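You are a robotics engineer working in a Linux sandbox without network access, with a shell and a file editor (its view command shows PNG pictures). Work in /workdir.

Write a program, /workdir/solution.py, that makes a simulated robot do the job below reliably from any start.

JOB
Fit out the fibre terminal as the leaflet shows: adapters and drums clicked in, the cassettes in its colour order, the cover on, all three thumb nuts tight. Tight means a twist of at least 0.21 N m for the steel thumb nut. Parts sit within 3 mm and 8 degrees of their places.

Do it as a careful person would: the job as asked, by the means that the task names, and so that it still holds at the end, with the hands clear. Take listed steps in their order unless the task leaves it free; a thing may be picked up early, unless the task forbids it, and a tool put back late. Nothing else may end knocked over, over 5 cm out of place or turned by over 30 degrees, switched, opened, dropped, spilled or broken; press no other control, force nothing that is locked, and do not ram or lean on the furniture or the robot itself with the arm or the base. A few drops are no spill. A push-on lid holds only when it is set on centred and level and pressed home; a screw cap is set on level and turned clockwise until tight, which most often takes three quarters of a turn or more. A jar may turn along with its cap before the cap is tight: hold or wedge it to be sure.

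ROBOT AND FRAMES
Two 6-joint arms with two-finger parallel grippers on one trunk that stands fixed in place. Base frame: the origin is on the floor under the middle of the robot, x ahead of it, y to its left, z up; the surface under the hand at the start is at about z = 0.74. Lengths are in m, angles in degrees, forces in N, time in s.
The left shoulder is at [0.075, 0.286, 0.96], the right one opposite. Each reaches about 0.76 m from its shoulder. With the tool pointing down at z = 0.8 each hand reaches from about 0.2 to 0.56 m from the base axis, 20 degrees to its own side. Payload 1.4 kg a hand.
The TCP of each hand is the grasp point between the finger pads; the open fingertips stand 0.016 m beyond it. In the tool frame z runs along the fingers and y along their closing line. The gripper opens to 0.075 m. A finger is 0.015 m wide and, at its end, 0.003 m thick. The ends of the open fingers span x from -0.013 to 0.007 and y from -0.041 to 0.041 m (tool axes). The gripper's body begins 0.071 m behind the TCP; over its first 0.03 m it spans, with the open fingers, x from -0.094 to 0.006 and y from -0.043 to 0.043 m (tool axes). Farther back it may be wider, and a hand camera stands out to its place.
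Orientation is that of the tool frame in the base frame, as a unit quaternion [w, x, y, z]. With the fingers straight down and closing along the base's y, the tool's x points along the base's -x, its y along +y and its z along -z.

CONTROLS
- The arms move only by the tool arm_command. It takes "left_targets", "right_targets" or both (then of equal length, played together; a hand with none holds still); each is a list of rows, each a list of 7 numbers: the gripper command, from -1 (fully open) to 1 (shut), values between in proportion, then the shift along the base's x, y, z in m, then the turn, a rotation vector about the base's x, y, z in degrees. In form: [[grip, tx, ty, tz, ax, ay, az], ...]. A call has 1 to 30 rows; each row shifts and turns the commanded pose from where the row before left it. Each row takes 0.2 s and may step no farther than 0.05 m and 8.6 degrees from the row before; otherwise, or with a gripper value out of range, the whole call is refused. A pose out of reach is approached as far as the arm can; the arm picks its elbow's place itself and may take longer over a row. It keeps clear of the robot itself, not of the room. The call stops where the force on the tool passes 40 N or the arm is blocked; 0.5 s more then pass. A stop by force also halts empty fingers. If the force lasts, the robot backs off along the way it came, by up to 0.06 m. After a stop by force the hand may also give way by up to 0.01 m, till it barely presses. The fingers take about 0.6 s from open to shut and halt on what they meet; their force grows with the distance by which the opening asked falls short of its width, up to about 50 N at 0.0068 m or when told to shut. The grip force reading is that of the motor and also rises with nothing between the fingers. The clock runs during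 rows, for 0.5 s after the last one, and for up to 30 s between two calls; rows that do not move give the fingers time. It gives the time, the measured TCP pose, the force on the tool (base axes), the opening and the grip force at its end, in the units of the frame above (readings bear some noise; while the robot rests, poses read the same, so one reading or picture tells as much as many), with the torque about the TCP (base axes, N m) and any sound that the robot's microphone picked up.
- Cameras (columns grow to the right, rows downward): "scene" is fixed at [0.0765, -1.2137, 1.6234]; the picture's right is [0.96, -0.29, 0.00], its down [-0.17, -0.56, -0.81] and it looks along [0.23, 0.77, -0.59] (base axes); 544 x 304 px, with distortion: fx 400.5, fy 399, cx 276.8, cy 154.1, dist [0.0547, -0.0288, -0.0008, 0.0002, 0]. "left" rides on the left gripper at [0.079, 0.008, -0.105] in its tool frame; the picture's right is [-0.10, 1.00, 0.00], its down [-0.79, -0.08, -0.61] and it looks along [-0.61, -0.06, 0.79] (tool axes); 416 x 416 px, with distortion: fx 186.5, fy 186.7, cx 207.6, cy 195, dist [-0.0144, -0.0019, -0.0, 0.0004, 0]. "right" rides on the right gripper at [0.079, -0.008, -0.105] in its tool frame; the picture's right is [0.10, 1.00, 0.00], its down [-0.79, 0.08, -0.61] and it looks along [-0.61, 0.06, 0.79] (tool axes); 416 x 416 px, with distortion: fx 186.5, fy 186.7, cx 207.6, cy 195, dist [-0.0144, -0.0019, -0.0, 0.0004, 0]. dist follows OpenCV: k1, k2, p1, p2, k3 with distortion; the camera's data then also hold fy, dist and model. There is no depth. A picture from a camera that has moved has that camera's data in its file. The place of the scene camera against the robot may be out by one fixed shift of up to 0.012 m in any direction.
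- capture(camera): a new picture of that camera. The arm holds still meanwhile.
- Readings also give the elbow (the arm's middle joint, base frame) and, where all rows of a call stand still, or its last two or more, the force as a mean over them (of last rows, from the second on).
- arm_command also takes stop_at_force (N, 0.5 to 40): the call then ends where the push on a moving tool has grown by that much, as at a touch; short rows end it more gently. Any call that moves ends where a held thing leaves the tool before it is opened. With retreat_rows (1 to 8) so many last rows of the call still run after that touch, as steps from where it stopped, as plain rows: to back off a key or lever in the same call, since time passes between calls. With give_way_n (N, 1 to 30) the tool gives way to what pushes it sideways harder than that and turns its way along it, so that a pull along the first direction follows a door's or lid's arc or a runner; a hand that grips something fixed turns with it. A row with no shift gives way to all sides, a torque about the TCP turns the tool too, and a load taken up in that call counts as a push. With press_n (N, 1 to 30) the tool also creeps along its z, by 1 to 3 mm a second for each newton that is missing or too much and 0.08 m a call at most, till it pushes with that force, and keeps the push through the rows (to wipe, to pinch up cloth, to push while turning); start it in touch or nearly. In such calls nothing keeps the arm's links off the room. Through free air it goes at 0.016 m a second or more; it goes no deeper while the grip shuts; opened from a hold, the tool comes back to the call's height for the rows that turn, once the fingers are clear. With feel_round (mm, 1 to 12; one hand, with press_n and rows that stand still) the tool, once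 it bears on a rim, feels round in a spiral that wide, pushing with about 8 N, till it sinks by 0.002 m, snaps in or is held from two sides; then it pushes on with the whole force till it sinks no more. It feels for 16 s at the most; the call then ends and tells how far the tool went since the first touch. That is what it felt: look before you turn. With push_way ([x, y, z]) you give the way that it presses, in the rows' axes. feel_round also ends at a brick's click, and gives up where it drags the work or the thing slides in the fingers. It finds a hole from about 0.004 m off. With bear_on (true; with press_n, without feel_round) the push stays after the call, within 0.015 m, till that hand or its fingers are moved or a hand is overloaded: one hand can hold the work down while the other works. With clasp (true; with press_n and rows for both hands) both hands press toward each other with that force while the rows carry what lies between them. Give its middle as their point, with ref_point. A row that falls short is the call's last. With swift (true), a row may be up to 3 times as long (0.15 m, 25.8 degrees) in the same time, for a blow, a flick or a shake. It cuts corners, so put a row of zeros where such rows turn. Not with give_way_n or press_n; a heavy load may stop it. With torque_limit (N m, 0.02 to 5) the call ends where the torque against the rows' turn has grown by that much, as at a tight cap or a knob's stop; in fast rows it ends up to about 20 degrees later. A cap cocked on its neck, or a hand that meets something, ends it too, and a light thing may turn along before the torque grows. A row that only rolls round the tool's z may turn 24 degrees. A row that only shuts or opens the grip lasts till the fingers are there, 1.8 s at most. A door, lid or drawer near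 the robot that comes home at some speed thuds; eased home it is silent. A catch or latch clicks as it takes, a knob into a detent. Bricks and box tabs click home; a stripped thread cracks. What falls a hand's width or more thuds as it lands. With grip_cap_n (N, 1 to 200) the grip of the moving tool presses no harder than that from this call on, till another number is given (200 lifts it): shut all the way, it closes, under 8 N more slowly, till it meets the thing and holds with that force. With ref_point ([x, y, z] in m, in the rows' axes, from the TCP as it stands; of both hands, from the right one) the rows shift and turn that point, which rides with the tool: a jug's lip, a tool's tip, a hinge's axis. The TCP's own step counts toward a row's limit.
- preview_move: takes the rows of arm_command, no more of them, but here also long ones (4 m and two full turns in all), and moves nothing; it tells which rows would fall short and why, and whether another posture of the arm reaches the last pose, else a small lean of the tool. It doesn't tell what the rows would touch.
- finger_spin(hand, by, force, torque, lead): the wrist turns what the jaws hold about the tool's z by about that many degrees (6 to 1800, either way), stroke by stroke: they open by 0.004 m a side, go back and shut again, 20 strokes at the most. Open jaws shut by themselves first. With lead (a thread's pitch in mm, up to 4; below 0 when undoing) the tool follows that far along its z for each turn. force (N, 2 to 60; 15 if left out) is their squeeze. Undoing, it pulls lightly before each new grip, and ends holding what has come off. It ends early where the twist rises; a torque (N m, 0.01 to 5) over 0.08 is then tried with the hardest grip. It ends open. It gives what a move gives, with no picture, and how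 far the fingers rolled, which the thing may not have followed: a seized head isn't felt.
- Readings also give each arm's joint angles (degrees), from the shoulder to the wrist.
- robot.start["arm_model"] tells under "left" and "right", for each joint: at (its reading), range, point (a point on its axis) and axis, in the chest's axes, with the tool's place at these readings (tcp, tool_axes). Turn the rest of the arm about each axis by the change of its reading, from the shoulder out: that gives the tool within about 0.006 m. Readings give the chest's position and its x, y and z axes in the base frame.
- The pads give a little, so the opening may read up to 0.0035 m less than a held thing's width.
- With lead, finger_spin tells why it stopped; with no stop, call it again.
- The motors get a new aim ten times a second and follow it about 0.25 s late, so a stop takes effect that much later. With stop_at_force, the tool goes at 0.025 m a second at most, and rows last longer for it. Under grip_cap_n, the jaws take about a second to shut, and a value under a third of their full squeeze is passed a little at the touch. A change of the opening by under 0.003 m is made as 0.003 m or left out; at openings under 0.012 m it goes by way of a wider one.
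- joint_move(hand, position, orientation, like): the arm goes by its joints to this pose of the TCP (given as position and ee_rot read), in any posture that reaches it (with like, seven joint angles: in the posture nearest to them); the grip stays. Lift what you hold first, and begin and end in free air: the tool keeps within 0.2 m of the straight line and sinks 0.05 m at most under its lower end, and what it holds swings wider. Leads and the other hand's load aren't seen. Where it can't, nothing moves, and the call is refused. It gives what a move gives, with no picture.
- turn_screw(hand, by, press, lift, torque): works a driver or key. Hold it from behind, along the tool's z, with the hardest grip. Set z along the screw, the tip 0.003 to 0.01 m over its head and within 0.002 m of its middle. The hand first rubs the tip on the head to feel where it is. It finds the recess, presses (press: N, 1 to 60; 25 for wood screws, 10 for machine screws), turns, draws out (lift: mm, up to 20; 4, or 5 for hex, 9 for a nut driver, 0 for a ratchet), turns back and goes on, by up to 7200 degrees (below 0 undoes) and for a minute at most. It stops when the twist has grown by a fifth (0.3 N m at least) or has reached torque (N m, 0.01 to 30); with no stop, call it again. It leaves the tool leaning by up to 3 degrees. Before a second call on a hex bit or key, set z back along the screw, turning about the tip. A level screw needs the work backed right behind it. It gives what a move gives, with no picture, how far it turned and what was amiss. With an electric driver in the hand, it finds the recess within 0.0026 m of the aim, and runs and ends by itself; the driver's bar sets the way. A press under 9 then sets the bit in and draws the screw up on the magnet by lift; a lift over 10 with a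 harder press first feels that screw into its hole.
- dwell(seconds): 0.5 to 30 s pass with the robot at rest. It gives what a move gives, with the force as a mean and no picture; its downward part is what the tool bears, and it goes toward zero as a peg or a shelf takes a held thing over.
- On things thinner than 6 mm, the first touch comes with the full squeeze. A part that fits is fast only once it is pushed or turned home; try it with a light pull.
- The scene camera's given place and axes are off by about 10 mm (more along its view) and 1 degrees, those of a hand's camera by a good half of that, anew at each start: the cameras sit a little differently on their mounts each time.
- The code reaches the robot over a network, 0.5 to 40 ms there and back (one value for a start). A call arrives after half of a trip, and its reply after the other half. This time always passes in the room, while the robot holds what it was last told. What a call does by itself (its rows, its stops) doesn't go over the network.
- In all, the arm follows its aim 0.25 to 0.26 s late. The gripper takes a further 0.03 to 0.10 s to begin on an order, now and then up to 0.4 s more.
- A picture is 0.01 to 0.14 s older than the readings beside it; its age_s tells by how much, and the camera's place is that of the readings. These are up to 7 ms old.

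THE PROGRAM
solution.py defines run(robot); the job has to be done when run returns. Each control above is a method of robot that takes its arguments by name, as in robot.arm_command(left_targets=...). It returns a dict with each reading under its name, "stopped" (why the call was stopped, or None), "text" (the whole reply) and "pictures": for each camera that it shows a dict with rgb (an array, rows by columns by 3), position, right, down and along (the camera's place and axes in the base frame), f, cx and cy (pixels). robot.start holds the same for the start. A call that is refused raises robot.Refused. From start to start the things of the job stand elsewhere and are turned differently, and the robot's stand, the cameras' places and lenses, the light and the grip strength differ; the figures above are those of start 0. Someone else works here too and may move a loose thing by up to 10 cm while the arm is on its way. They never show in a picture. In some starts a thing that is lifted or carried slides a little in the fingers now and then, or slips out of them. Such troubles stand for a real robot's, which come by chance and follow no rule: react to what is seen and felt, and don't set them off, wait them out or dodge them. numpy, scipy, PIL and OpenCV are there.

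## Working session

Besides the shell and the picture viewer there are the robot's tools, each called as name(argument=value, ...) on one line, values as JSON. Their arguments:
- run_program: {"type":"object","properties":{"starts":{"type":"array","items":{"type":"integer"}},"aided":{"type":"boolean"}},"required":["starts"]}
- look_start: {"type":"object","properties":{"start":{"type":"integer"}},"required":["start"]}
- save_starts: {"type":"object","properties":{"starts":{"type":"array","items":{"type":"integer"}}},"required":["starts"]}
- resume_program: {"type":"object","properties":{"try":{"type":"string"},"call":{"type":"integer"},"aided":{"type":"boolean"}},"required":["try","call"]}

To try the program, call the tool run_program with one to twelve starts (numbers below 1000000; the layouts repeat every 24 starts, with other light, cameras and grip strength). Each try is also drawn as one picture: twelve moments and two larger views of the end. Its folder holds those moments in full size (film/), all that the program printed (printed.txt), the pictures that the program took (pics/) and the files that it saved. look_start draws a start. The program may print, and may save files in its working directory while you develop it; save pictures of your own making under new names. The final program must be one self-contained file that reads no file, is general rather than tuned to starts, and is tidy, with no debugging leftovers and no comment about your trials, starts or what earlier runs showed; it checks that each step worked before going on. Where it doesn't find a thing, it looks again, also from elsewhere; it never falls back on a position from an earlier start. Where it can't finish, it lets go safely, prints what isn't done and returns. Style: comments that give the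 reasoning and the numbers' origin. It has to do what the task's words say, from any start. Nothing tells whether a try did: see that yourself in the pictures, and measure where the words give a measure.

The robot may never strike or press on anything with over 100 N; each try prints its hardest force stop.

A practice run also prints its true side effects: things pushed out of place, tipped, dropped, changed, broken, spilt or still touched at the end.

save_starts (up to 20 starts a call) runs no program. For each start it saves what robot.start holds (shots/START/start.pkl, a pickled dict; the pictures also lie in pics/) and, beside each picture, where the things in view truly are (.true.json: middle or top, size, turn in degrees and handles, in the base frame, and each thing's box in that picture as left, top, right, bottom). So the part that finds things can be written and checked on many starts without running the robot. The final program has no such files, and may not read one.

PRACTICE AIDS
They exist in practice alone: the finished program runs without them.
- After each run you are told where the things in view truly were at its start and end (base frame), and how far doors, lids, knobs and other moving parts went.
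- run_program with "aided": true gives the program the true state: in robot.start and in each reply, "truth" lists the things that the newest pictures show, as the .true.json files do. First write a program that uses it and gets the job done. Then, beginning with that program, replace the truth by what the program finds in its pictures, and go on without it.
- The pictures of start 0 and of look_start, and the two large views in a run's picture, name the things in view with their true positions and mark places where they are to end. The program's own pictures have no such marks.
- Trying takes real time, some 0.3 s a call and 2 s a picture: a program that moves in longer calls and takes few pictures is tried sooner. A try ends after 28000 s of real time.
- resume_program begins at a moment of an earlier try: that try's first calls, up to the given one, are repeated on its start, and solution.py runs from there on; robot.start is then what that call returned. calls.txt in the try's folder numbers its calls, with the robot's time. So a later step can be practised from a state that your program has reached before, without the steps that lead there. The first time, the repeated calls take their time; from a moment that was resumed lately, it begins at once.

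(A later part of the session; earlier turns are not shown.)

```bash
cd /workdir; cat src/a_base.py; cat src/e_arm.py
```

```text
"""Fit out the fibre terminal in the order of its leaflet.

The arms are soft and their readings are several degrees off, so every part is
measured with a hand camera against the fingers and against the housing, by
fitting the edges of a small solid model. The last millimetre is left to the
arm's own give. Where a seat or a part is out of comfortable reach, the
housing or the part is first slid or passed to a better place.

Lengths are in mm and angles in radians unless a name or a table says degrees.
Axes are those of the robot's base, with z counted from the table top.
"""
import contextlib
import functools
import itertools
from collections import defaultdict, namedtuple

import cv2
import numpy as np
from scipy.optimize import least_squares
from scipy.sparse import csgraph, csr_matrix
from scipy.spatial.transform import Rotation

TABLE = np.array([0.0, 0.0, 740.0])  # the table top in the base frame
DEG = np.pi / 180
UP = np.array([0.0, 0.0, 1.0])


class Trouble(Exception):
    """A step did not work out; the caller may look again and retry."""


class Stopped(Trouble):
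    """The robot has ended a move early."""


# ---------------------------------------------------------------- geometry

def rot(axis, angle):
    """Turn about x, y or z (0, 1, 2); angle may be an array."""
    angle = np.asarray(angle, float)
    i, j = (axis + 1) % 3, (axis + 2) % 3
    R = np.zeros(angle.shape + (3, 3))
    R[..., axis, axis] = 1
    R[..., i, i] = R[..., j, j] = np.cos(angle)
    R[..., j, i] = np.sin(angle)
    R[..., i, j] = -np.sin(angle)
    return R


def rot_by(vector):
    return cv2.Rodrigues(np.asarray(vector, float))[0]


def rot_vector(R):
    return Rotation.from_matrix(R).as_rotvec()


def frame(p=(0, 0, 0), R=np.eye(3)):
    """Pose matrix, or a stack of them."""
    p = np.asarray(p, float)
    T = np.zeros(np.broadcast_shapes(p.shape[:-1], R.shape[:-2]) + (4, 4))
    T[..., :3, :3], T[..., :3, 3], T[..., 3, 3] = R, p, 1
    return T


def flat(x, y, yaw=0.0, z=0.0):
    """Pose of an upright thing."""
    return frame(np.stack(np.broadcast_arrays(x, y, z), -1), rot(2, yaw))


def yaw_of(T):
    return np.arctan2(T[..., 1, 0], T[..., 0, 0])


def levelled(T, z=0.0):
    return flat(T[0, 3], T[1, 3], yaw_of(T), z)


def inverse(T):
    R = np.swapaxes(T[..., :3, :3], -1, -2)
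    return frame(-(R @ T[..., :3, 3:])[..., 0], R)


def apply(T, points):
    """Carry points by a pose, or a list of points by each of many poses."""
    shift = T[:3, 3] if T.ndim == 2 else T[..., None, :3, 3]
    return np.asarray(points) @ np.swapaxes(T[..., :3, :3], -1, -2) + shift


def moved(T, shift):
    return frame(T[..., :3, 3] + shift, T[..., :3, :3])


def raised(T, height):
    return moved(T, height * UP)


def nudged(T, step):
    """T after a shift and a turn (six numbers) in its own axes."""
    return T @ frame(step[:3], rot_by(step[3:]))


def step_to(A, B):
    """The step for which nudged(A, step) is B."""
    D = inverse(A) @ B
    return np.r_[D[:3, 3], rot_vector(D[:3, :3])]


def between(A, B, share):
    return nudged(A, share * step_to(A, B))


def apart(A, B):
    """Distance of two poses in plan view."""
    return np.hypot(A[..., 0, 3] - B[..., 0, 3], A[..., 1, 3] - B[..., 1, 3])


def wrapped(angle, period=2 * np.pi):
    return (angle + period / 2) % period - period / 2


def span(half, step):
    n = int(round(half / step))
    return np.arange(-n, n + 1) * step


def mesh(*axes):
    return [a.ravel() for a in np.meshgrid(*axes, indexing="ij")]


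def around(pose, shifts, turns):
    """The pose shifted along x and y and turned about its vertical, in all combinations."""
    x, y, yaw = mesh(shifts, shifts, np.multiply(turns, DEG))
    return moved(flat(x, y, yaw) @ frame(R=pose[:3, :3]), pose[:3, 3])


def circle(count):
    """Level unit vectors all round."""
    return rot(2, np.arange(count) * 2 * np.pi / count)[..., 0]


# -------------------------------------------------------------- kinematics

# Link offsets and ranges of robot.start["arm_model"], restated with all joints
# at zero when the arm points straight up and with the right arm's senses.
SHOULDERS = {"left": np.array([60.0, 300, 220]), "right": np.array([60.0, -300, 220])}
AXES = (2, 1, 1, 1, 0, 2)
LINKS = np.array([[0, 0, 0], [20, 0, 0], [0, 0, 264], [-60, 0, 245], [0, 0, 74], [0, 0, 0]])
WRIST_TO_TCP = np.array([44, 0, 166.3])
UPPER_ARM, FOREARM, STRAIGHT_ELBOW = 264, np.hypot(60, 245), np.arctan2(60, 245)
RANGES = np.array([[-148, 148], [-88, 118], [2, 175], [-88, 88], [-88, 88], [-118, 118]]) * DEG


def forward(shoulder, q):
    """Tool pose at joint angles q, and its Jacobian (shift rows, then turn rows)."""
    R, p, axes, pivots = np.eye(3), shoulder, [], []
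    for angle, axis, link in zip(q, AXES, LINKS):
        p = p + R @ link
        axes.append(R[:, axis])
        pivots.append(p)
        R = R @ rot(axis, angle)
    p = p + R @ WRIST_TO_TCP
    return frame(p, R), np.vstack([np.cross(axes, p - np.array(pivots)).T, np.transpose(axes)])


def backward(shoulder, T, least_bend=0.0):
    """Joint angles (elbow up) for tool poses, and by how much the arm is too short.

    Out of reach, the wrist stays on the line from the shoulder to its place.
    """
    R = T[..., :3, :3]
    wrist = T[..., :3, 3] - R @ WRIST_TO_TCP - shoulder
    swing = np.arctan2(wrist[..., 1], wrist[..., 0])
    M = rot(2, -swing) @ R
    pitch = np.arctan2(M[..., 0, 2], M[..., 2, 2]) % (2 * np.pi)
    out = np.hypot(wrist[..., 0], wrist[..., 1]) - LINKS[1, 0] - LINKS[4, 2] * np.sin(pitch)
    up = wrist[..., 2] - LINKS[4, 2] * np.cos(pitch)
    cosine = (out ** 2 + up ** 2 - UPPER_ARM ** 2 - FOREARM ** 2) / (2 * UPPER_ARM * FOREARM)
    bend = np.maximum(np.arccos(np.clip(cosine, -1, 1)), least_bend)
    lift = np.arctan2(out, up) - np.arctan2(FOREARM * np.sin(bend), UPPER_ARM + FOREARM * np.cos(bend))
    elbow = bend + STRAIGHT_ELBOW
    q = np.stack([swing, lift, elbow, pitch - lift - elbow, -np.arcsin(np.clip(M[..., 1, 2], -1, 1)),
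                  np.arctan2(M[..., 1, 0], M[..., 1, 1])], -1)
    return q, np.hypot(out, up) - UPPER_ARM - FOREARM


def pointing(yaw, tilt, roll=0.0):
    """Tool axes with the fingers down, then tipped by tilt towards the heading yaw.

    Without roll the jaws close level and across that heading, and the camera is
    on the side that the fingers point away from.
    """
    return rot(2, yaw) @ rot(1, -np.asarray(tilt)) @ rot(2, roll) @ np.diag([-1.0, 1, -1])


# -------------------------------------------------------------------- arms

STIFFNESS = np.array([80, 80, 80, 10, 10, 10]) * 1e3  # N mm a radian, from pressing on the table
LEAST_BEND = 22 * DEG  # with a straighter elbow the arm follows its rows late and badly
MOST_BEND = 143 * DEG  # beyond it the wrist meets the arm's own base
WIDEST = 75.0
SHUT = 0.0
# The robot stops short of its own beam, a box with this far corner. Spheres (x, y, z in
# tool axes, radius) give the poses that preview_move refuses for that, to within 10 mm.
BEAM = np.array([145, 412, 103])
SPHERES = np.array([(91, 0, -121, 33), (-45, 0, -150, 68), (-11, 25, -31, 57), (-11, -25, -31, 57),
                    (-79, 50, -53, 34), (-79, -50, -53, 34)])


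class Arm:
    """One arm. Its true joint angles are the readings plus offsets that calibration finds."""

    def __init__(self, robot, name):
        self.robot, self.name, self.shoulder = robot, name, SHOULDERS[name]
        self.side = np.sign(self.shoulder[1])
        self.offsets = np.zeros(6)
        self.read(robot.start)
        picture = robot.start["pictures"][name]
        axes = Rotation.from_matrix(np.transpose([picture[k] for k in ("right", "down", "along")]))
        self.lean = np.zeros(3)
        self.bracket = inverse(self.tool) @ frame(np.multiply(picture["position"], 1e3) - TABLE, axes.as_matrix())
        self.eye = self.bracket[:3, 3]  # where the robot takes the camera to be
        self.aim, self.goal, self.asked = self.q, self.tool, WIDEST
        self.trim = np.zeros(3)  # shift of the aim that makes up for friction and sag
        self.weight = 0.0  # of what is held, in N
        self.thing = self.hold = self.grip = None  # what is held, how, and its pose in the tool's axes
        self.seen = None  # that pose as pictures show it, with their errors
        self.heard = ""
        self.balance = np.ones(3)  # gains of the camera's colours
        self.table_colour = np.log(TABLE_COLOUR)  # as this camera last saw it
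        self.in_step = True  # whether the robot's commanded pose is known to be self.aim

    def read(self, reply):
        """Take in the readings. The position has the finest steps, so it is trusted most."""
        w, x, y, z = reply[self.name + "_ee_rot"]
        angles = np.delete(reply[self.name + "_joint angles"], 2) - [0, 0, 0, 0, 90, 0]
        angles = angles * DEG * [-self.side, 1, 1, 1, -self.side, -self.side]
        position = np.multiply(reply[self.name + "_position"], 1e3) - TABLE
        pose, J = forward(self.shoulder, angles)
        turn = rot_vector(Rotation.from_quat([x, y, z, w]).as_matrix() @ pose[:3, :3].T)
        scale = np.r_[[1 / 0.1] * 3, [1 / 0.0006] * 3]  # rounding of the readings: mm, radians
        A, b = J * scale[:, None], np.r_[position - pose[:3, 3], turn] * scale
        self.q = angles + np.linalg.solve(A.T @ A + np.eye(6) / 0.0006 ** 2, A.T @ b)
        self.opening = reply[self.name + "_grip_width"] * 1e3
        self.force = np.array(reply[self.name + "_contact_force"], float)
        self.moment = np.array(reply[self.name + "_moment"], float)  #dbg

    def true_pose(self, q):
        return forward(self.shoulder, q + self.offsets)[0]

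    @property
    def mount(self):
        """The camera's pose in the tool's axes; a lean about the fingertips keeps them where they are seen."""
        return nudged(TIP, np.r_[0, 0, 0, self.lean]) @ inverse(TIP) @ self.bracket

    @property
    def tool(self):
        return self.true_pose(self.q)

    @property
    def load(self):
        """The pose of what is held."""
        return self.tool @ self.grip

    @property
    def wrench(self):
        """Force (N) and torque (N mm) of the tool, from how far the joints trail their aim."""
        J = forward(self.shoulder, self.q + self.offsets)[1]
        return np.linalg.solve(J.T, STIFFNESS * (self.aim - self.q))

    def leeway(self, poses):
        """How far (mm) these poses lie inside the arm's working range.

        The range ends where the elbow is nearly straight or sharply bent, at the beam, in
        front of the other arm, and 3 degrees before each stop; there a degree counts as 3 mm.
        """
        q, short = backward(self.shoulder, poses)
        read = q - self.offsets
        stops = np.minimum(read - RANGES[:, 0], RANGES[:, 1] - read).min(-1) - 3 * DEG
        stops = np.minimum(stops, MOST_BEND - read[..., 2])
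        slack = (UPPER_ARM + FOREARM) * (1 - np.cos((LEAST_BEND + self.offsets[2]) / 2))
        centres = apply(poses, SPHERES[:, :3])
        centres[..., 1] = abs(centres[..., 1])
        beam = (np.linalg.norm(np.maximum(centres - BEAM, 0), axis=-1) - SPHERES[:, 3]).min(-1) - 10
        return np.min([3 * stops / DEG, -short - slack, beam, poses[..., 1, 3] * self.side + 240], 0)

    def aim_for(self, pose, push=(0, 0, 0), twist=0.0):
        """The reading to ask for so that the tool comes to the pose and pushes with
        that force and that twist (N mm) about the vertical."""
        q = backward(self.shoulder, moved(pose, self.trim), LEAST_BEND + self.offsets[2] - 3 * DEG)[0]
        wrench = np.r_[np.add(push, self.weight * UP), 0, 0, twist]
        aim = q - self.offsets + forward(self.shoulder, q)[1].T @ wrench / STIFFNESS
        return np.clip(aim, RANGES[:, 0] + DEG, RANGES[:, 1] - DEG)

    def take_in(self, reply):
        self.read(reply)
        self.heard += " ".join(line for line in reply["text"].splitlines() if line.startswith("heard"))
        if reply["stopped"]:
            self.fall_out(reply["stopped"])

    def fall_out(self, why):
        self.aim, self.goal, self.trim, self.in_step = self.q, self.tool, np.zeros(3), False
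        raise Stopped(f"the {self.name} arm: {why}")

    def check_arrival(self, within):
        """Rows that the robot cuts short are not reported, so the pose is checked."""
        if np.linalg.norm((self.goal - self.tool)[:3, 3]) > within:
            self.fall_out("it did not get to its place")

    def play(self, aims, opening=None, stride=45, **options):
        """Go through the aims by the joints, in rows of at most stride mm, 8 degrees, and 11 at a joint."""
        self.asked = self.asked if opening is None else min(opening, WIDEST)
        rows, last = [], forward(self.shoulder, self.aim)[0]
        for aim in aims:
            for count in itertools.count(int(abs(aim - self.aim).max() / (11 * DEG)) + 1):
                poses = [last] + [forward(self.shoulder, q)[0] for q in np.linspace(self.aim, aim, count + 1)[1:]]
                steps = np.array([np.r_[b[:3, 3] - a[:3, 3], rot_vector(b[:3, :3] @ a[:3, :3].T) / DEG]
                                  for a, b in zip(poses, poses[1:])])
                if (np.linalg.norm(steps.reshape(-1, 2, 3), axis=2) <= [stride, 8.2]).all():
                    break
            rows += [[1 - 2 * self.asked / WIDEST, *(s[:3] / 1e3), *s[3:]] for s in steps]
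            self.aim, last = aim, poses[-1]
        for i in range(0, len(rows), 30):
            targets = {self.name + "_targets": np.array(rows[i:i + 30]).tolist()}
            self.take_in(self.robot.arm_command(**targets, **options))

    def line(self, goal, down=0.0, **options):
        """Move in a straight line, ending with a downward push of so many N."""
        step = step_to(self.goal, goal)
        count = int(max(np.linalg.norm(step[:3]) / 25, np.linalg.norm(step[3:]) / (7 * DEG))) + 1
        shares = np.arange(1, count + 1) / count
        aims = [self.aim_for(between(self.goal, goal, s), -down * UP * (s == 1)) for s in shares]
        self.goal = goal
        self.play(aims, **options)

    def touch(self, goal, down=3.0):
        """Come down onto something at 25 mm a second; four times that may strike with 40 N.

        The push is added only then, as in free air it would bend the wrist aside.
        """
        self.line(goal, stride=5)
        if down:
            self.line(goal, down, stride=5)

    def cross(self, goal, height, fence, opening=None):
        """Go straight up, across by the joints, and straight down to the goal. On the way
        across, the hand and its load stay above the height and short of x = fence."""
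        bulk = hand_points(WIDEST, self.mount)
        if self.thing:
            bulk = np.vstack([bulk, apply(self.grip, self.thing.kind.corners)])

        def column(pose):
            rise = max(height - apply(pose, bulk)[:, 2].min(), 0)
            return [raised(pose, z) for z in np.linspace(0, rise, int(np.ceil(rise / 35)) + 1)]

        up, down = column(self.goal), column(goal)[::-1]
        if not self.in_step:
            self.play([self.aim_for(pose) for pose in up])
            self.fall_in()
            up = up[-1:]
        a, b = (backward(self.shoulder, pose, LEAST_BEND)[0] for pose in (up[-1], down[0]))
        count = int(max(apart(up[-1], down[0]) / 80, abs(b - a).max() / (25 * DEG))) + 1
        across = [column(forward(self.shoulder, q)[0])[-1] for q in np.linspace(a, b, count + 1)[1:-1]]
        across = [moved(pose, [min(fence - apply(pose, bulk)[:, 0].max(), 0), 0, 0]) for pose in across]
        self.goal, self.trim = goal, np.zeros(3)
        self.play([self.aim_for(pose) for pose in up[1:] + across + down + [goal]], opening)
        self.check_arrival(30)

    def fall_in(self):
        """A stop leaves the commanded pose unknown; a joint move to the present aim sets it anew."""
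        pose = forward(self.shoulder, self.aim)[0]
        x, y, z, w = Rotation.from_matrix(pose[:3, :3]).as_quat()
        position = ((pose[:3, 3] + TABLE) / 1e3).tolist()
        with contextlib.suppress(self.robot.Refused):  # then it is tried again on the next way
            self.take_in(self.robot.joint_move(hand=self.name, position=position, orientation=[w, x, y, z]))
            self.in_step = True

    def settle(self, goal, within=(1.0, 1.0, 2.0), tries=4, **options):
        """Move to a pose in free air and correct the aim till the readings agree with it."""
        for _ in range(tries):
            self.line(goal, **options)
            miss = goal[:3, 3] - self.tool[:3, 3]
            if (abs(miss) < within).all():
                break
            self.trim = self.trim + 0.7 * np.clip(miss, -8, 8)
        self.check_arrival(14)

    def jaws(self, opening, **options):
        self.play([self.aim], opening, **options)

    def look(self, clutter):
        """A picture may be 0.14 s older than the readings, so it is only taken with the arm at rest."""
        for _ in range(6):
            before = self.tool
            self.read(self.robot.dwell(seconds=0.5))
            if np.linalg.norm((self.tool - before)[:3, 3]) < 1:
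                break
            DEV('still moving', (self.tool - before)[:3, 3])  #dbg
        shot = Shot(self.robot.capture(camera=self.name)["pictures"][self.name], self, clutter)
        DEV.shot(shot)  #dbg
        return shot

    def find_fingers(self, shots):
        """Set the camera's place on its mount by the outlines of the open fingers.

        It may be 20 mm off, mostly along the view. The fingers are darker than
        nearly anything behind them, so only clear edges count.
        """
        def outline(opening):
            corners = [(FINGER_OUTLINE + [0, opening / 2, 0]) * [1, side, 1] for side in (-1, 1)]
            return Shape(lines=[pair for c in corners for pair in zip(c, c[1:])], spacing=1)

        views = [(shot, outline(shot.opening)) for shot in shots]
        shifts = np.transpose(mesh(span(9, 1), span(9, 1), span(22, 2))) @ self.mount[:3, :3].T
        scores = 0
        for shot, shape in views[:4]:
            shot.refresh()
            shot.fingers[:] = False
            scores = scores + shot.scan(shape, shot.tool @ frame(shifts), most=60)
        shift = shifts[scores.argmax()]
        for radius in (3, 2, 1.5, 1.5):
            found = []
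            for shot, shape in views:
                off, weight, J = shot.measure(shot.tool @ frame(shift), *shape.edges(self.mount[:3, 3]), radius)
                found.append(np.c_[J[:, :3], off, weight ** 2 / (1 + (off / (0.3 * radius)) ** 2)])
            J, off, weight = np.split(np.vstack(found), [3, 4], axis=1)
            shift = shift + np.linalg.solve(J.T @ (J * weight) + 0.01 * np.eye(3), J.T @ (weight * off)).ravel()
        self.bracket = moved(self.bracket, -shift)
        for shot in shots:
            shot.refresh()
```

```bash
cd /workdir; cat src/g_hands.py
```

```text
# ---------------------------------------------------------------- handling

Grip = namedtuple("Grip", "cost arm hold heading blockers")
GAPE, RELEASE = 14, 9  # how much wider than a part the jaws open to take it, and to leave it
# The jaws fix a part but for a slide between the pads and a pitch about their closing line.
# Spreads in level axes at the pads: for fitting a picture, and of what is likely to be the case.
BETWEEN_PADS = np.array([8, 0.4, 8, 0.5 * DEG, 15 * DEG, 1 * DEG])
AS_TAKEN = np.array([2, 0.5, 1, 0.3 * DEG, 1.2 * DEG, 0.5 * DEG])
AS_BEFORE = np.array([0.3, 0.2, 0.5, 0.2 * DEG, 1 * DEG, 0.2 * DEG])
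SLID = np.array([2, 0.5, 6, 0.3 * DEG, 12 * DEG, 0.5 * DEG])
SEATED = np.array([0.4, 0.4, 5, 2 * DEG, 2 * DEG, 1 * DEG])
TIGHT = 0.38  # N m: the 0.21 asked for, and a margin for the joints' friction
ASIDES = (0, 0, 1.5, -1.5, 3, -3)  # of one landing after another
OVER_POSTS = 86  # a part's underside at this height clears all of the open housing


def tool_for(grip, pose):
    return pose @ flat(0, 0, grip.heading) @ grip.hold.pose


def tip_height(tool):
    return apply(tool, FINGERTIPS)[..., 2].min(-1)


class Handling(Bench):
    """The motions: take, put down, fit, press, screw, rake and slide."""

    def __init__(self, robot):
        super().__init__(robot)
        self.lost = None  # the part that has just gone missing
        self.housing_in_doubt = False
        self.taken_from = None  # where the part in hand lay
        self.engaged = None  # the seat that it has touched

    # ---- seeing what is at hand

    def refind(self, shot, thing, reach):
        """Take a loose part's pose from this picture. One that is not there is forgotten."""
        if thing.fallen:
            pose, sureness = self.sight_fallen(shot, thing, reach)
        else:
            pose, sureness = self.sight(shot, thing.kind, thing.pose, reach, self.screens(thing))
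        DEV('refind', thing.kind.name, DEV.six(step_to(thing.pose, pose)), sureness)  #dbg
        if sureness < SURE:
            self.disbelieve(thing, "is not where it was")
        thing.pose = pose

    def disbelieve(self, thing, why):
        self.mirages.append(thing)
        self.lose(thing, why)

    def lose_sight(self, thing, tumbled=False):
        self.forget(thing)
        self.lost = thing
        if tumbled or thing.fallen:
            self.tumbled.add(thing.kind)

    def lose(self, thing, why, tumbled=False):
        self.lose_sight(thing, tumbled)
        raise Trouble(f"the {thing.kind.name} {why}")

    def refind_neighbours(self, shot, thing):
        """Places from different pictures disagree by up to 15 mm, too much for the fingers' room."""
        for other in self.loose + [self.strip]:
            if other is not thing and not other.fallen and other.gap(thing.kind, thing.pose[None])[0] < 45:
                pose, sureness = self.sight(shot, other.kind, other.pose, 14, self.screens(other))
                if sureness > SURE and apart(pose, thing.pose) > 15:
                    other.pose = pose
        if self.housing.gap(thing.kind, thing.pose[None])[0] < 45:
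            pose = self.sight_housing(shot, 15)
            self.set_housing(self.housing.pose if pose is None else levelled(pose))
        if thing.kind is NUT and not thing.fallen and STRIP.beyond(self.strip.pose, thing.pose[:3, 3]) < 3:
            self.disbelieve(thing, "is only a screw of the strip")

    def check_grip(self, arm, shot):
        """Measure the held part, which may have slid in the fingers or out of them.
        False if the picture should show it and does not."""
        if arm.opening < arm.hold.width - 7:
            self.dropped(arm)
        kind, fresh = arm.thing.kind, arm.seen is None
        core = apply(arm.load, kind.corners / 2 + kind.height / 4 * UP)
        if arm.thing.fallen or (not fresh and shot.shows(core, self.screens()).sum() < 0.7 * shot.shows(core).sum()):
            return True
        pads = frame([0, 0, 8], pointing(0, arm.hold.tilt * DEG).T)
        part = inverse(pads) @ (arm.grip if fresh else arm.seen)
        spread = [step_to(part, nudged(np.eye(4), step) @ part) for step in np.diag(BETWEEN_PADS)]

        def search(xs, zs, pitches):
            x, z, pitch = mesh(xs, zs, np.multiply(pitches, DEG))
            poses = shot.tool @ pads @ frame(np.c_[x, 0 * x, z], rot(1, pitch)) @ part
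            pose, share = shot.search(kind.shape, poses, spread, tries=2)
            change = step_to(np.eye(4), inverse(shot.tool @ pads) @ pose @ inverse(part))
            return share - 0.006 * np.linalg.norm(change[:3]) - 0.002 * abs(change[4]) / DEG, change, pose

        near = search(span(4, 0.7) if fresh else [0], [0], [0])
        far = search(span(12, 1), span(10, 2), span(6, 1.5) if kind is COVER else span(24, 4))
        merit, change, pose = far if far[0] > near[0] + 0.05 else near
        DEV.fit(shot, kind.name, pose, merit, 'grip')  #dbg
        if merit > 0.35:
            step = self.believed(change, kind, (inverse(pads) @ arm.mount)[:3, 3], AS_TAKEN if fresh else AS_BEFORE)
            DEV('grip', kind.name, arm.opening, DEV.six(change), near[0], far[0], '=>', DEV.six(step))  #dbg
            move = nudged(pads, step) @ inverse(pads)
            arm.grip, arm.seen = move @ arm.grip, inverse(shot.tool) @ pose if fresh else move @ arm.seen
        else:  #dbg
            DEV('grip unseen', kind.name, arm.opening, near[0], far[0])  #dbg
        arm.thing.pose = arm.load
        return merit > 0.35

    @staticmethod
    def believed(change, kind, sight, usual):
        """The likeliest true step behind one that a picture shows: a usual one or, once in twenty, a slide.

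        A picture places a part to 0.5 mm across the line of sight; its distance and tilt
        it judges by the outline, and so the worse the smaller the part is.
        """
        noise = np.diag(np.repeat([0.5, 45 * DEG / kind.radius], 3) ** 2)
        noise[:3, :3] += np.outer(sight, sight) / (sight @ sight) * (0.5 + 70 / kind.radius) ** 2
        options = []
        for spread, odds in ((usual, 1), (SLID, 0.05)):
            total = noise + np.diag(spread ** 2)
            pull = np.linalg.solve(total, change)
            options.append((change @ pull + np.linalg.slogdet(total)[1] - 2 * np.log(odds), spread ** 2 * pull))
        return min(options, key=lambda option: option[0])[1]

    def dropped(self, arm):
        thing = arm.thing
        thing.pose, arm.thing, arm.weight = arm.load, None, 0.0
        self.lose(thing, "has left the fingers", tumbled=True)

    def check_housing(self, shot, reach, others=()):
        """Take the housing's pose as this arm sees it, so that the arm's own errors drop out."""
        pose = self.sight_housing(shot, reach, others)
        if pose is None:
            self.housing_in_doubt = True
            raise Trouble("the housing is not where it was")
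        self.set_housing(pose)

    def observe(self, arm, reach):
        """Measure the held part and the housing in one picture."""
        shot = self.look(arm)
        if not self.check_grip(arm, shot):
            raise Trouble(f"the {arm.thing.kind.name} does not sit well in the fingers")
        self.check_housing(shot, reach, [(arm.thing.kind.shape, arm.load)])
        DEV.truly(self, arm)  #dbg

    # ---- taking and putting down

    def take(self, thing, grip):
        arm, hold, kind = grip.arm, grip.hold, thing.kind
        opening = min(hold.width + GAPE, WIDEST)
        near = kind.height - hold.tip + 5
        self.travel(arm, raised(tool_for(grip, thing.pose), near + 40), opening)
        for reach in (24, 6):
            shot, before = self.look(arm), thing.pose
            self.refind(shot, thing, reach)
            if reach > 6:
                self.refind_neighbours(shot, thing)
            elif hold.tilt > 35:  # in so flat a view, 2 mm of height look like 10 of distance
                thing.pose = before
            # A round part, or one turned by half a turn, may come back with another heading.
            grip = grip._replace(heading=grip.heading + self.same_heading(kind, before, thing.pose))
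            tool = tool_for(grip, thing.pose)
            if arm.leeway(tool) < -4 or self.clearance(arm, tool[None], opening, self.obstacles(), thing)[0] < -2:
                raise Trouble(f"the {kind.name} cannot be taken as planned")
            arm.settle(raised(tool, near), (1.5, 1.5, 2.5), 3)
        # The fingertips feel for the table, or the cover's top, which pictures place less well.
        ground = thing.pose[2, 3] + LID if kind is COVER else FLOOR * thing.aboard
        sunk, error = raised(tool, ground - tip_height(tool)), 0
        if tip_height(tool) < ground + 25 and self.clearance(arm, sunk[None], opening, self.obstacles(thing))[0] > -1:
            arm.touch(raised(sunk, -1))
            error = np.clip(tip_height(arm.tool) - ground + 0.5, -7, 7)
        if tool[2, 3] - sunk[2, 3] > 0.5:
            arm.settle(raised(tool, error), (2, 2, 1), 3)
        part = raised(thing.pose @ flat(0, 0, grip.heading), error)
        self.grasp(arm, thing, hold, part)
        DEV('took', kind.name, 'error', error, arm.opening, DEV.six(step_to(inverse(hold.pose), arm.grip)))  #dbg
        self.lift(arm)
        if not self.check_grip(arm, self.look(arm)):
            raise Trouble(f"the {kind.name} does not sit well in the fingers")

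    def lift(self, arm):
        """Raise a part by 35 mm. The soft arm trails by up to 10, at full stretch by 20;
        with the housing in tow by 25, and by more on something fixed."""
        start = arm.goal
        with contextlib.suppress(Stopped):
            arm.line(raised(start, 35))
        DEV('lifted', arm.thing.kind.name, arm.tool[2, 3] - start[2, 3])  #dbg
        near = self.housing.gap(arm.thing.kind, self.taken_from[None])[0] < 12
        if arm.tool[2, 3] - start[2, 3] < (17 if near else 8):
            thing, self.housing_in_doubt = arm.thing, True
            arm.touch(start, 0)
            self.let_go(arm)
            self.disbelieve(thing, "does not come free")

    @staticmethod
    def same_heading(kind, before, after):
        turn = yaw_of(before) - yaw_of(after)
        return turn if kind.round else np.pi * np.round(turn / np.pi)

    def grasp(self, arm, thing, hold, part):
        """Shut the jaws on a part at this pose. They centre it and turn it square to them."""
        arm.jaws(SHUT, grip_cap_n=200)
        if abs(arm.opening - hold.width + 1) > hold.slack:
            arm.jaws(hold.width + GAPE)
            arm.line(raised(arm.goal, 40))
            self.disbelieve(thing, "was not gripped properly")
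        ideal = inverse(hold.pose)
        free = [0, 1, 1, 1, 0, 0] if hold.turn else [1, 0, 1, 0, 1, 0]
        arm.grip = nudged(ideal, step_to(ideal, inverse(arm.tool) @ part) * free)
        if thing.fallen:
            hold.release.width, arm.grip = arm.opening + 1, inverse(hold.release.pose)
        arm.thing, arm.hold, arm.seen, thing.held, thing.aboard = thing, hold.release, None, True, False
        arm.weight = 3.0 * (thing.kind is COVER)  # the other parts weigh next to nothing
        self.taken_from, self.engaged = levelled(part), None

    def let_go(self, arm, seat=None):
        """Open, on the table or on a seat, and rise clear of the part."""
        thing, arm.weight = arm.thing, 0.0
        thing.pose, thing.held, arm.thing = levelled(arm.load), False, None
        if seat:
            self.assign(seat, thing)
        arm.jaws(arm.hold.width + (RELEASE if seat else GAPE))
        arm.line(raised(arm.goal, max(thing.kind.height - arm.hold.tip, 0) + 35))

    def put(self, arm, pose):
        """Stand the held part on the table."""
        thing = arm.thing
        self.travel(arm, raised(pose @ inverse(arm.grip), 45))
        self.check_grip(arm, self.look(arm))
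        tool = pose @ inverse(arm.grip)
        arm.settle(raised(tool, 12), (3, 3, 3), 2)
        arm.touch(raised(tool, -2), 2)
        self.let_go(arm)
        if thing.fallen:
            return self.lose_sight(thing)
        self.refind(self.look(arm), thing, 12)

    # ---- fitting

    def place_of(self, seat, heading):
        return self.housing.pose @ seat.pose @ flat(0, 0, heading)

    def over(self, seat, grip, height=0.0):
        """The tool pose that has the held part so high over its seat."""
        return raised(self.place_of(seat, grip.heading) @ inverse(grip.arm.grip), height)

    def offset(self, seat, grip):
        return step_to(self.place_of(seat, grip.heading), grip.arm.load)

    def bring(self, seat, grip):
        """Carry the held part to above the housing, and check that it can go down from there."""
        arm, high = grip.arm, max(OVER_POSTS - seat.pose[2, 3], seat.depth + 22)
        self.travel(arm, self.over(seat, grip, high))
        self.observe(arm, 15)
        tool = self.over(seat, grip)
        room = self.clearance(arm, tool[None], arm.hold.width + RELEASE, self.obstacles(), lean=0.02)[0]
        if arm.leeway(tool) < 0 or room < -2.5:
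            DEV('cannot', arm.leeway(tool), room)  #dbg
            raise Trouble(f"the {seat.name} cannot be fitted as it is held")
        arm.settle(self.over(seat, grip, high - 8), (2, 2, 3), 2)

    def land(self, seat, grip, aside=0.0):
        """Measure again from just above the guides, and set the part on them, so far aside
        along the tool's x, which pictures judge least well."""
        def tool(height):
            return self.over(seat, grip, seat.depth + height) @ frame([aside, 0, 0])

        grip.arm.settle(tool(6), tries=2)
        self.observe(grip.arm, 5)
        grip.arm.settle(tool(5), tries=2)
        self.engaged = seat
        grip.arm.touch(tool(-3), 2 if seat.kind is NUT else 3)
        DEV('landed', DEV.six(self.offset(seat, grip)), 'depth', seat.depth)  #dbg

    def fit(self, seat, grip):
        """Bring the held part to its seat, ease it into the guides, and press it home."""
        arm = grip.arm

        def height():
            return self.offset(seat, grip)[2]

        self.bring(seat, grip)
        for i, aside in enumerate(ASIDES):
            # Pictures misjudge heights by up to 3 mm, so a part that stays a little high is given credit.
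            entered = max(seat.depth - 5.5, 2.5) + 0.7 * min(i, 2)
            self.land(seat, grip, aside)
            for force, sense in ((1.5, 1), (2.2, -1), (2.9, 1)):
                if height() > entered:
                    tool = self.over(seat, grip, min(height(), seat.depth) - 3) @ frame([aside, 0, 0])
                    self.wiggle(arm, tool, force, sense)
                    DEV('wiggled', DEV.six(self.offset(seat, grip)))  #dbg
            if height() <= entered:
                # So far down, a part is either in its guides or 9 mm or more beside them.
                self.observe(arm, 2.5)
                DEV('inside', DEV.six(self.offset(seat, grip)))  #dbg
                if height() <= entered + 1.5 and np.hypot(*self.offset(seat, grip)[:2]) < 6.5:
                    break
        else:
            raise Trouble(f"the {seat.name} does not enter its guides")
        # The guides now tell the part's place better than any picture.
        middle = apply(self.place_of(seat, grip.heading), height() * UP)
        arm.grip = inverse(arm.tool) @ frame(middle, arm.load[:3, :3])
        arm.touch(self.over(seat, grip))
        if height() > 3.5 and seat.push:
            self.wiggle(arm, self.over(seat, grip, -4), 2.5, 1)
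        clicked = self.press(arm, self.over(seat, grip), seat.push)
        self.let_go(arm, seat)
        self.inspect(arm, seat)
        seat.fast = seat.fast and clicked

    def wiggle(self, arm, tool, force, sense):
        """Push down with 3 N while a sideways force goes round twice and the part turns a
        little to and fro. This overcomes friction, and the guides' bevels do the rest."""
        centre = frame((tool @ arm.grip)[:3, 3])
        aims = []
        for i, way in enumerate(np.tile(circle(6)[::sense], (2, 1))):
            turn = 0 if arm.thing.kind.round else np.sin(i * np.pi / 2) * min(1.5 * DEG, 1.5 / arm.thing.kind.radius)
            aims.append(arm.aim_for(centre @ flat(0, 0, turn) @ inverse(centre) @ tool, force * way - 3 * UP))
        arm.goal = tool
        arm.play(aims + [arm.aim_for(tool, -3 * UP)])

    def press(self, arm, tool, push):
        """Press with the given force or, without one, harder and harder till it clicks."""
        arm.heard, arm.goal = "", tool
        try:
            for force in [push] if push else (15, 21, 26, 30, 34, 37):
                arm.line(tool, force, stride=12)
                DEV('push', force, (arm.tool - tool)[:3, 3], arm.force, arm.heard)  #dbg
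                if "snap" in arm.heard:
                    break
            arm.line(tool, 1.5, stride=25)
        except Trouble as trouble:
            DEV('press stopped', trouble, arm.heard)  #dbg
            if arm.thing and arm.opening < arm.hold.width - 7:
                self.dropped(arm)
        return bool(push) or "snap" in arm.heard

    def on_seat(self, shot, seat):
        """How far off its seat a picture shows a part, and the share of its edges that agree."""
        thing = seat.thing
        others = self.screens(thing) + [(HOUSING.shape, self.housing.pose)]
        heights = np.arange(-1, seat.depth + 2)[:, None]
        pose, share = shot.search(seat.kind.shape, raised(thing.pose, heights), SEATED, others)
        DEV.fit(shot, seat.kind.name, pose, share, 'seated')  #dbg
        return step_to(thing.pose, pose), share

    def inspect(self, arm, seat):
        """Check that a part sits on its seat, if need be from two more sides; it is fast if it is also right down.

        Seated parts show over 0.6 of their edges, tipped ones under 0.45.
        """
        seat.fast, share = False, None
        for turn in (None, 50, -50):
            shot = self.look(arm) if turn is None else self.look_at(arm, seat.thing.pose[:3, 3], 190, turn)
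            pose = self.sight_housing(shot, 7.5 if turn is None else 15)
            if pose is not None:
                self.set_housing(pose)
                miss, share = self.on_seat(shot, seat)
                DEV('INSPECT', seat.name, DEV.six(miss), share)  #dbg
                self.set_housing(levelled(pose))
                if share > 0.53:
                    seat.fast = miss[2] < 2.5
                    return
        if share is None:
            self.housing_in_doubt = True
            raise Trouble("the housing is not where it was")
        self.lose(seat.thing, "is not on its seat", tumbled=True)

    def poke(self, seat, arm, tool):
        """Press a part home with the shut fingertips; tool is in the axes of the housing."""
        self.travel(arm, raised(self.housing.pose @ tool, OVER_POSTS - tip_height(tool)), 30)
        self.check_housing(self.look(arm), 15)
        arm.settle(raised(self.housing.pose @ tool, 25), (2, 2, 3), 2)
        self.check_housing(self.look(arm), 5)
        arm.settle(raised(self.housing.pose @ tool, 10), opening=SHUT)
        arm.touch(self.housing.pose @ tool)
        clicked = self.press(arm, self.housing.pose @ tool, seat.push)
        arm.line(raised(arm.goal, 40), opening=60)
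        self.inspect(arm, seat)
        return clicked

    # ---- thumb nuts

    def stroke(self, seat, grip):
        """The headings about the grip's own that are in reach and clear, in clockwise order."""
        headings = grip.heading - span(105, 7.5) * DEG
        tools = self.place_of(seat, headings) @ grip.hold.pose
        room = self.clearance(grip.arm, tools, grip.hold.width + GAPE, self.obstacles(seat.thing))
        bad = (grip.arm.leeway(tools) < 6) | (room < -0.5)
        middle = len(headings) // 2
        bad[middle - 3:middle + 4] = False
        runs = np.cumsum(bad)
        DEV('stroke', headings[(runs == runs[middle]) & ~bad][[0, -1]] / DEG, grip.heading / DEG, grip.hold.tilt)  #dbg
        return headings[(runs == runs[middle]) & ~bad]

    def twirl(self, seat, arm, headings, pose, down=0.0, **options):
        """Turn the whole hand about the stud; pose is the tool's on the seat, at heading zero."""
        tools = self.place_of(seat, headings) @ pose
        arm.goal = tools[-1]
        arm.play([arm.aim_for(tool, -down * UP) for tool in tools], **options)

    def start_thread(self, seat, grip):
        """Set the held nut on its stud and turn it till a light pull no longer lifts it off."""
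        arm, headings = grip.arm, self.stroke(seat, grip)[-16:]
        first, last = grip._replace(heading=headings[0]), grip._replace(heading=headings[-1])
        self.bring(seat, first)
        for aside in ASIDES:
            self.land(seat, first, aside)
            pose = frame([0, 0, seat.depth - 3]) @ inverse(arm.grip) @ frame([aside, 0, 0])
            self.wiggle(arm, self.place_of(seat, headings[0]) @ pose, 1.2, 1)
            self.twirl(seat, arm, headings, pose, 3)
            DEV('turned', DEV.six(self.offset(seat, last)))  #dbg
            # Asking for 14 mm more pulls with 4 N at most, which is less than the housing weighs.
            arm.line(self.over(seat, last, seat.depth + 14))
            self.observe(arm, 5)
            DEV('pulled', DEV.six(self.offset(seat, last)), arm.force, arm.wrench[:3])  #dbg
            if self.offset(seat, last)[2] < seat.depth + 3:
                break
            self.twirl(seat, arm, headings[::-1], raised(pose, 17))
        else:
            raise Trouble(f"the {seat.name} does not take its thread")
        arm.touch(self.over(seat, last, seat.depth - 2), 0)
        self.let_go(arm, seat)
        seat.turns = THREAD

    def screw(self, seat, grip):
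        """Run a nut down, and tighten it.

        On the way down the jaws squeeze so lightly that they slip when the nut arrives.
        """
        arm, hold = grip.arm, grip.hold
        headings, pose, wide = self.stroke(seat, grip), raised(hold.pose, 2), hold.width + 12

        def surround(heading):
            self.travel(arm, raised(self.place_of(seat, heading) @ pose, 40), wide)
            self.follow_nut(self.look(arm), seat, 15)
            arm.settle(self.place_of(seat, heading) @ pose, (1.5, 1.5, 2), 3)

        def turn(headings, squeeze, torque, down=0.0):
            """Whether the twist grew by so much (N m) on the way."""
            arm.jaws(SHUT, grip_cap_n=squeeze)
            if abs(arm.opening - hold.width + 1) > 5:
                arm.jaws(wide)
                self.lose(seat.thing, "is not on its stud", tumbled=True)
            try:
                if down:
                    arm.line(arm.goal, down, stride=12)
                self.twirl(seat, arm, headings, pose, down, torque_limit=torque)
                if down:
                    arm.line(arm.goal, stride=12)
            except Stopped as stop:
                DEV('turn stopped', stop, yaw_of(inverse(self.place_of(seat, headings[0]) @ pose) @ arm.tool) / DEG)  #dbg
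                return "torque" in str(stop)
            finally:
                DEV('turn', squeeze, arm.opening, arm.moment[2], arm.wrench[[0, 1, 2, 5]])  #dbg
                arm.jaws(wide)
            return False

        surround(headings[0])
        for _ in range(int(seat.turns * 2 * np.pi / np.ptp(headings)) + 1):
            turn(headings, 8, 0.15)
            seat.turns = max(seat.turns - np.ptp(headings) / (2 * np.pi), 0.5)
            if not arm.in_step:
                break
            self.twirl(seat, arm, headings[::-1], pose)
            self.follow_nut(self.look(arm), seat, 5)
        # One degree a row, or the late stop would add much to the twist. The push keeps
        # the housing from turning along.
        start = grip.heading + 15 * DEG
        surround(start)
        tight = turn(start - np.arange(30) * 1.0 * DEG, 200, TIGHT, 14)
        DEV.nut(self, seat, grip, surround, turn, start, tight)  #dbg
        arm.line(raised(arm.goal, 35))
        self.inspect(arm, seat)
        # Pictures judge a nut's height to 3 mm only, so one that has twice been tight is taken to be down.
        seat.tries += tight
        seat.fast = tight and (seat.fast or seat.tries > 1)

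    def follow_nut(self, shot, seat, reach):
        """The housing may creep under the strokes. Where too little of it shows, it
        will do that the nut is still seen on its place."""
        pose = self.sight_housing(shot, reach)
        if pose is not None:
            self.set_housing(pose)
            DEV('height', DEV.six(self.on_seat(shot, seat)[0])[2])  #dbg
        elif self.on_seat(shot, seat)[1] < 0.5:
            self.housing_in_doubt = True
            raise Trouble("the housing is not where it was")

    # ---- sliding things on the table

    def rake(self, thing, arm, tool, shift):
        """Press the shut fingertips on a part, and draw it along by so much."""
        self.travel(arm, raised(tool, 45), 50)
        point = apply(inverse(thing.pose), apply(tool, TIP[:3, 3]))
        shot, before = self.look(arm), thing.pose
        self.refind(shot, thing, 24)
        self.refind_neighbours(shot, thing)
        after = thing.pose @ flat(0, 0, self.same_heading(thing.kind, before, thing.pose))
        tool = moved(tool, apply(after, point) - apply(before, point))
        if self.clearance(arm, raised(tool, 4)[None], SHUT, self.obstacles(thing))[0] < -2:
            raise Trouble(f"the {thing.kind.name} cannot be drawn as planned")
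        arm.settle(raised(tool, 14), (2, 2, 3), 3, opening=SHUT)
        down = 7 if thing.kind is COVER else 3
        arm.touch(raised(tool, -1), down)
        length = np.linalg.norm(shift)
        tools = [moved(tool, shift * share - UP) for share in np.linspace(0, 1, int(length / 8) + 2)]
        with contextlib.suppress(Stopped):  # part of the way is a gain too
            # The table rubs with about half the load.
            arm.play([arm.aim_for(pose, down * (0.5 * shift / length - UP)) for pose in tools])
        DEV('raked', thing.kind.name, shift, DEV.six(step_to(tools[-1], arm.tool)))  #dbg
        thing.pose, arm.goal = moved(thing.pose, (arm.tool - tool)[:3, 3] * [1, 1, 0]), arm.tool
        self.lose_sight(thing)
        arm.line(raised(arm.goal, 45))

    def slide(self, grip, path):
        """Take the housing by a wall and slide it through these poses."""
        arm = grip.arm
        self.travel(arm, raised(tool_for(grip, self.housing.pose), OVER_POSTS - 16), grip.hold.width + 20)
        for reach, height in ((15, 26), (5, 0)):
            self.check_housing(self.look(arm), reach)
            if apart(self.housing.pose, path[0]) > 20:
                raise Trouble("the housing has moved")
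            arm.settle(raised(tool_for(grip, self.housing.pose), height), (2, 2, 2), 3)
        held, height = inverse(self.housing.pose) @ arm.tool, arm.tool[2, 3]
        try:
            arm.jaws(SHUT, grip_cap_n=200)
            held = inverse(self.housing.pose) @ arm.tool
            if arm.opening < grip.hold.width + 4:
                self.tow(arm, held, path)
        finally:  # however that ended, the pull is eased off and the jaws open before the hand rises
            self.set_housing(levelled(arm.tool @ inverse(held)))
            arm.goal, self.housing_in_doubt = arm.tool, True
            arm.line(raised(arm.goal, min(height - arm.goal[2, 3], 0)))
            arm.jaws(grip.hold.width + 20)
            arm.line(raised(arm.goal, OVER_POSTS - 16))
        self.check_housing(self.look(arm), 25)
        self.set_housing(levelled(self.housing.pose))
        self.housing_in_doubt = False

    def tow(self, arm, held, path):
        """The housing trails the soft arm by up to 25 mm, and by more only if it has caught.
        At the end, the aim is set beyond by what is still missing."""
        for stage in (path[i:i + 4] for i in range(0, len(path) - 1, 3)):
            now = self.drag(arm, held, stage)
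            DEV('towed', misplaced(now, stage[-1]))  #dbg
            if misplaced(now, stage[-1]) > 38:
                raise Trouble("the housing has caught on something")
        goal = path[-1]
        for _ in range(2):
            DEV('slid', DEV.xyw(path[0]), DEV.xyw(path[-1]), DEV.xyw(now), arm.opening, arm.wrench)  #dbg
            further = goal @ inverse(now) @ path[-1]
            if 6 < misplaced(now, path[-1]) < 30 and arm.leeway(further @ held) > -5:
                now, goal = self.drag(arm, held, [goal, further]), further

    def drag(self, arm, held, path):
        """Go through these poses of the housing, and tell where it has got to.
        Friction at its four corners, 4.5 N in all, is in part made up for in advance."""
        feet, aims = HOUSING.corners[::2], []
        for a, b in zip(path, path[1:]):
            ways = apply(b, feet) - apply(a, feet)
            forces = 2.5 / 4 * ways / (np.linalg.norm(ways, axis=1, keepdims=True) + 1)
            for pose in (between(a, b, share) for share in (1 / 3, 2 / 3, 1)):
                tool = raised(pose, self.housing.pose[2, 3]) @ held
                twist = np.cross(apply(pose, feet) - tool[:3, 3], forces)[:, 2].sum()
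                aims.append(arm.aim_for(tool, forces.sum(0), twist))
        arm.play(aims)
        return levelled(arm.tool @ inverse(held))
```

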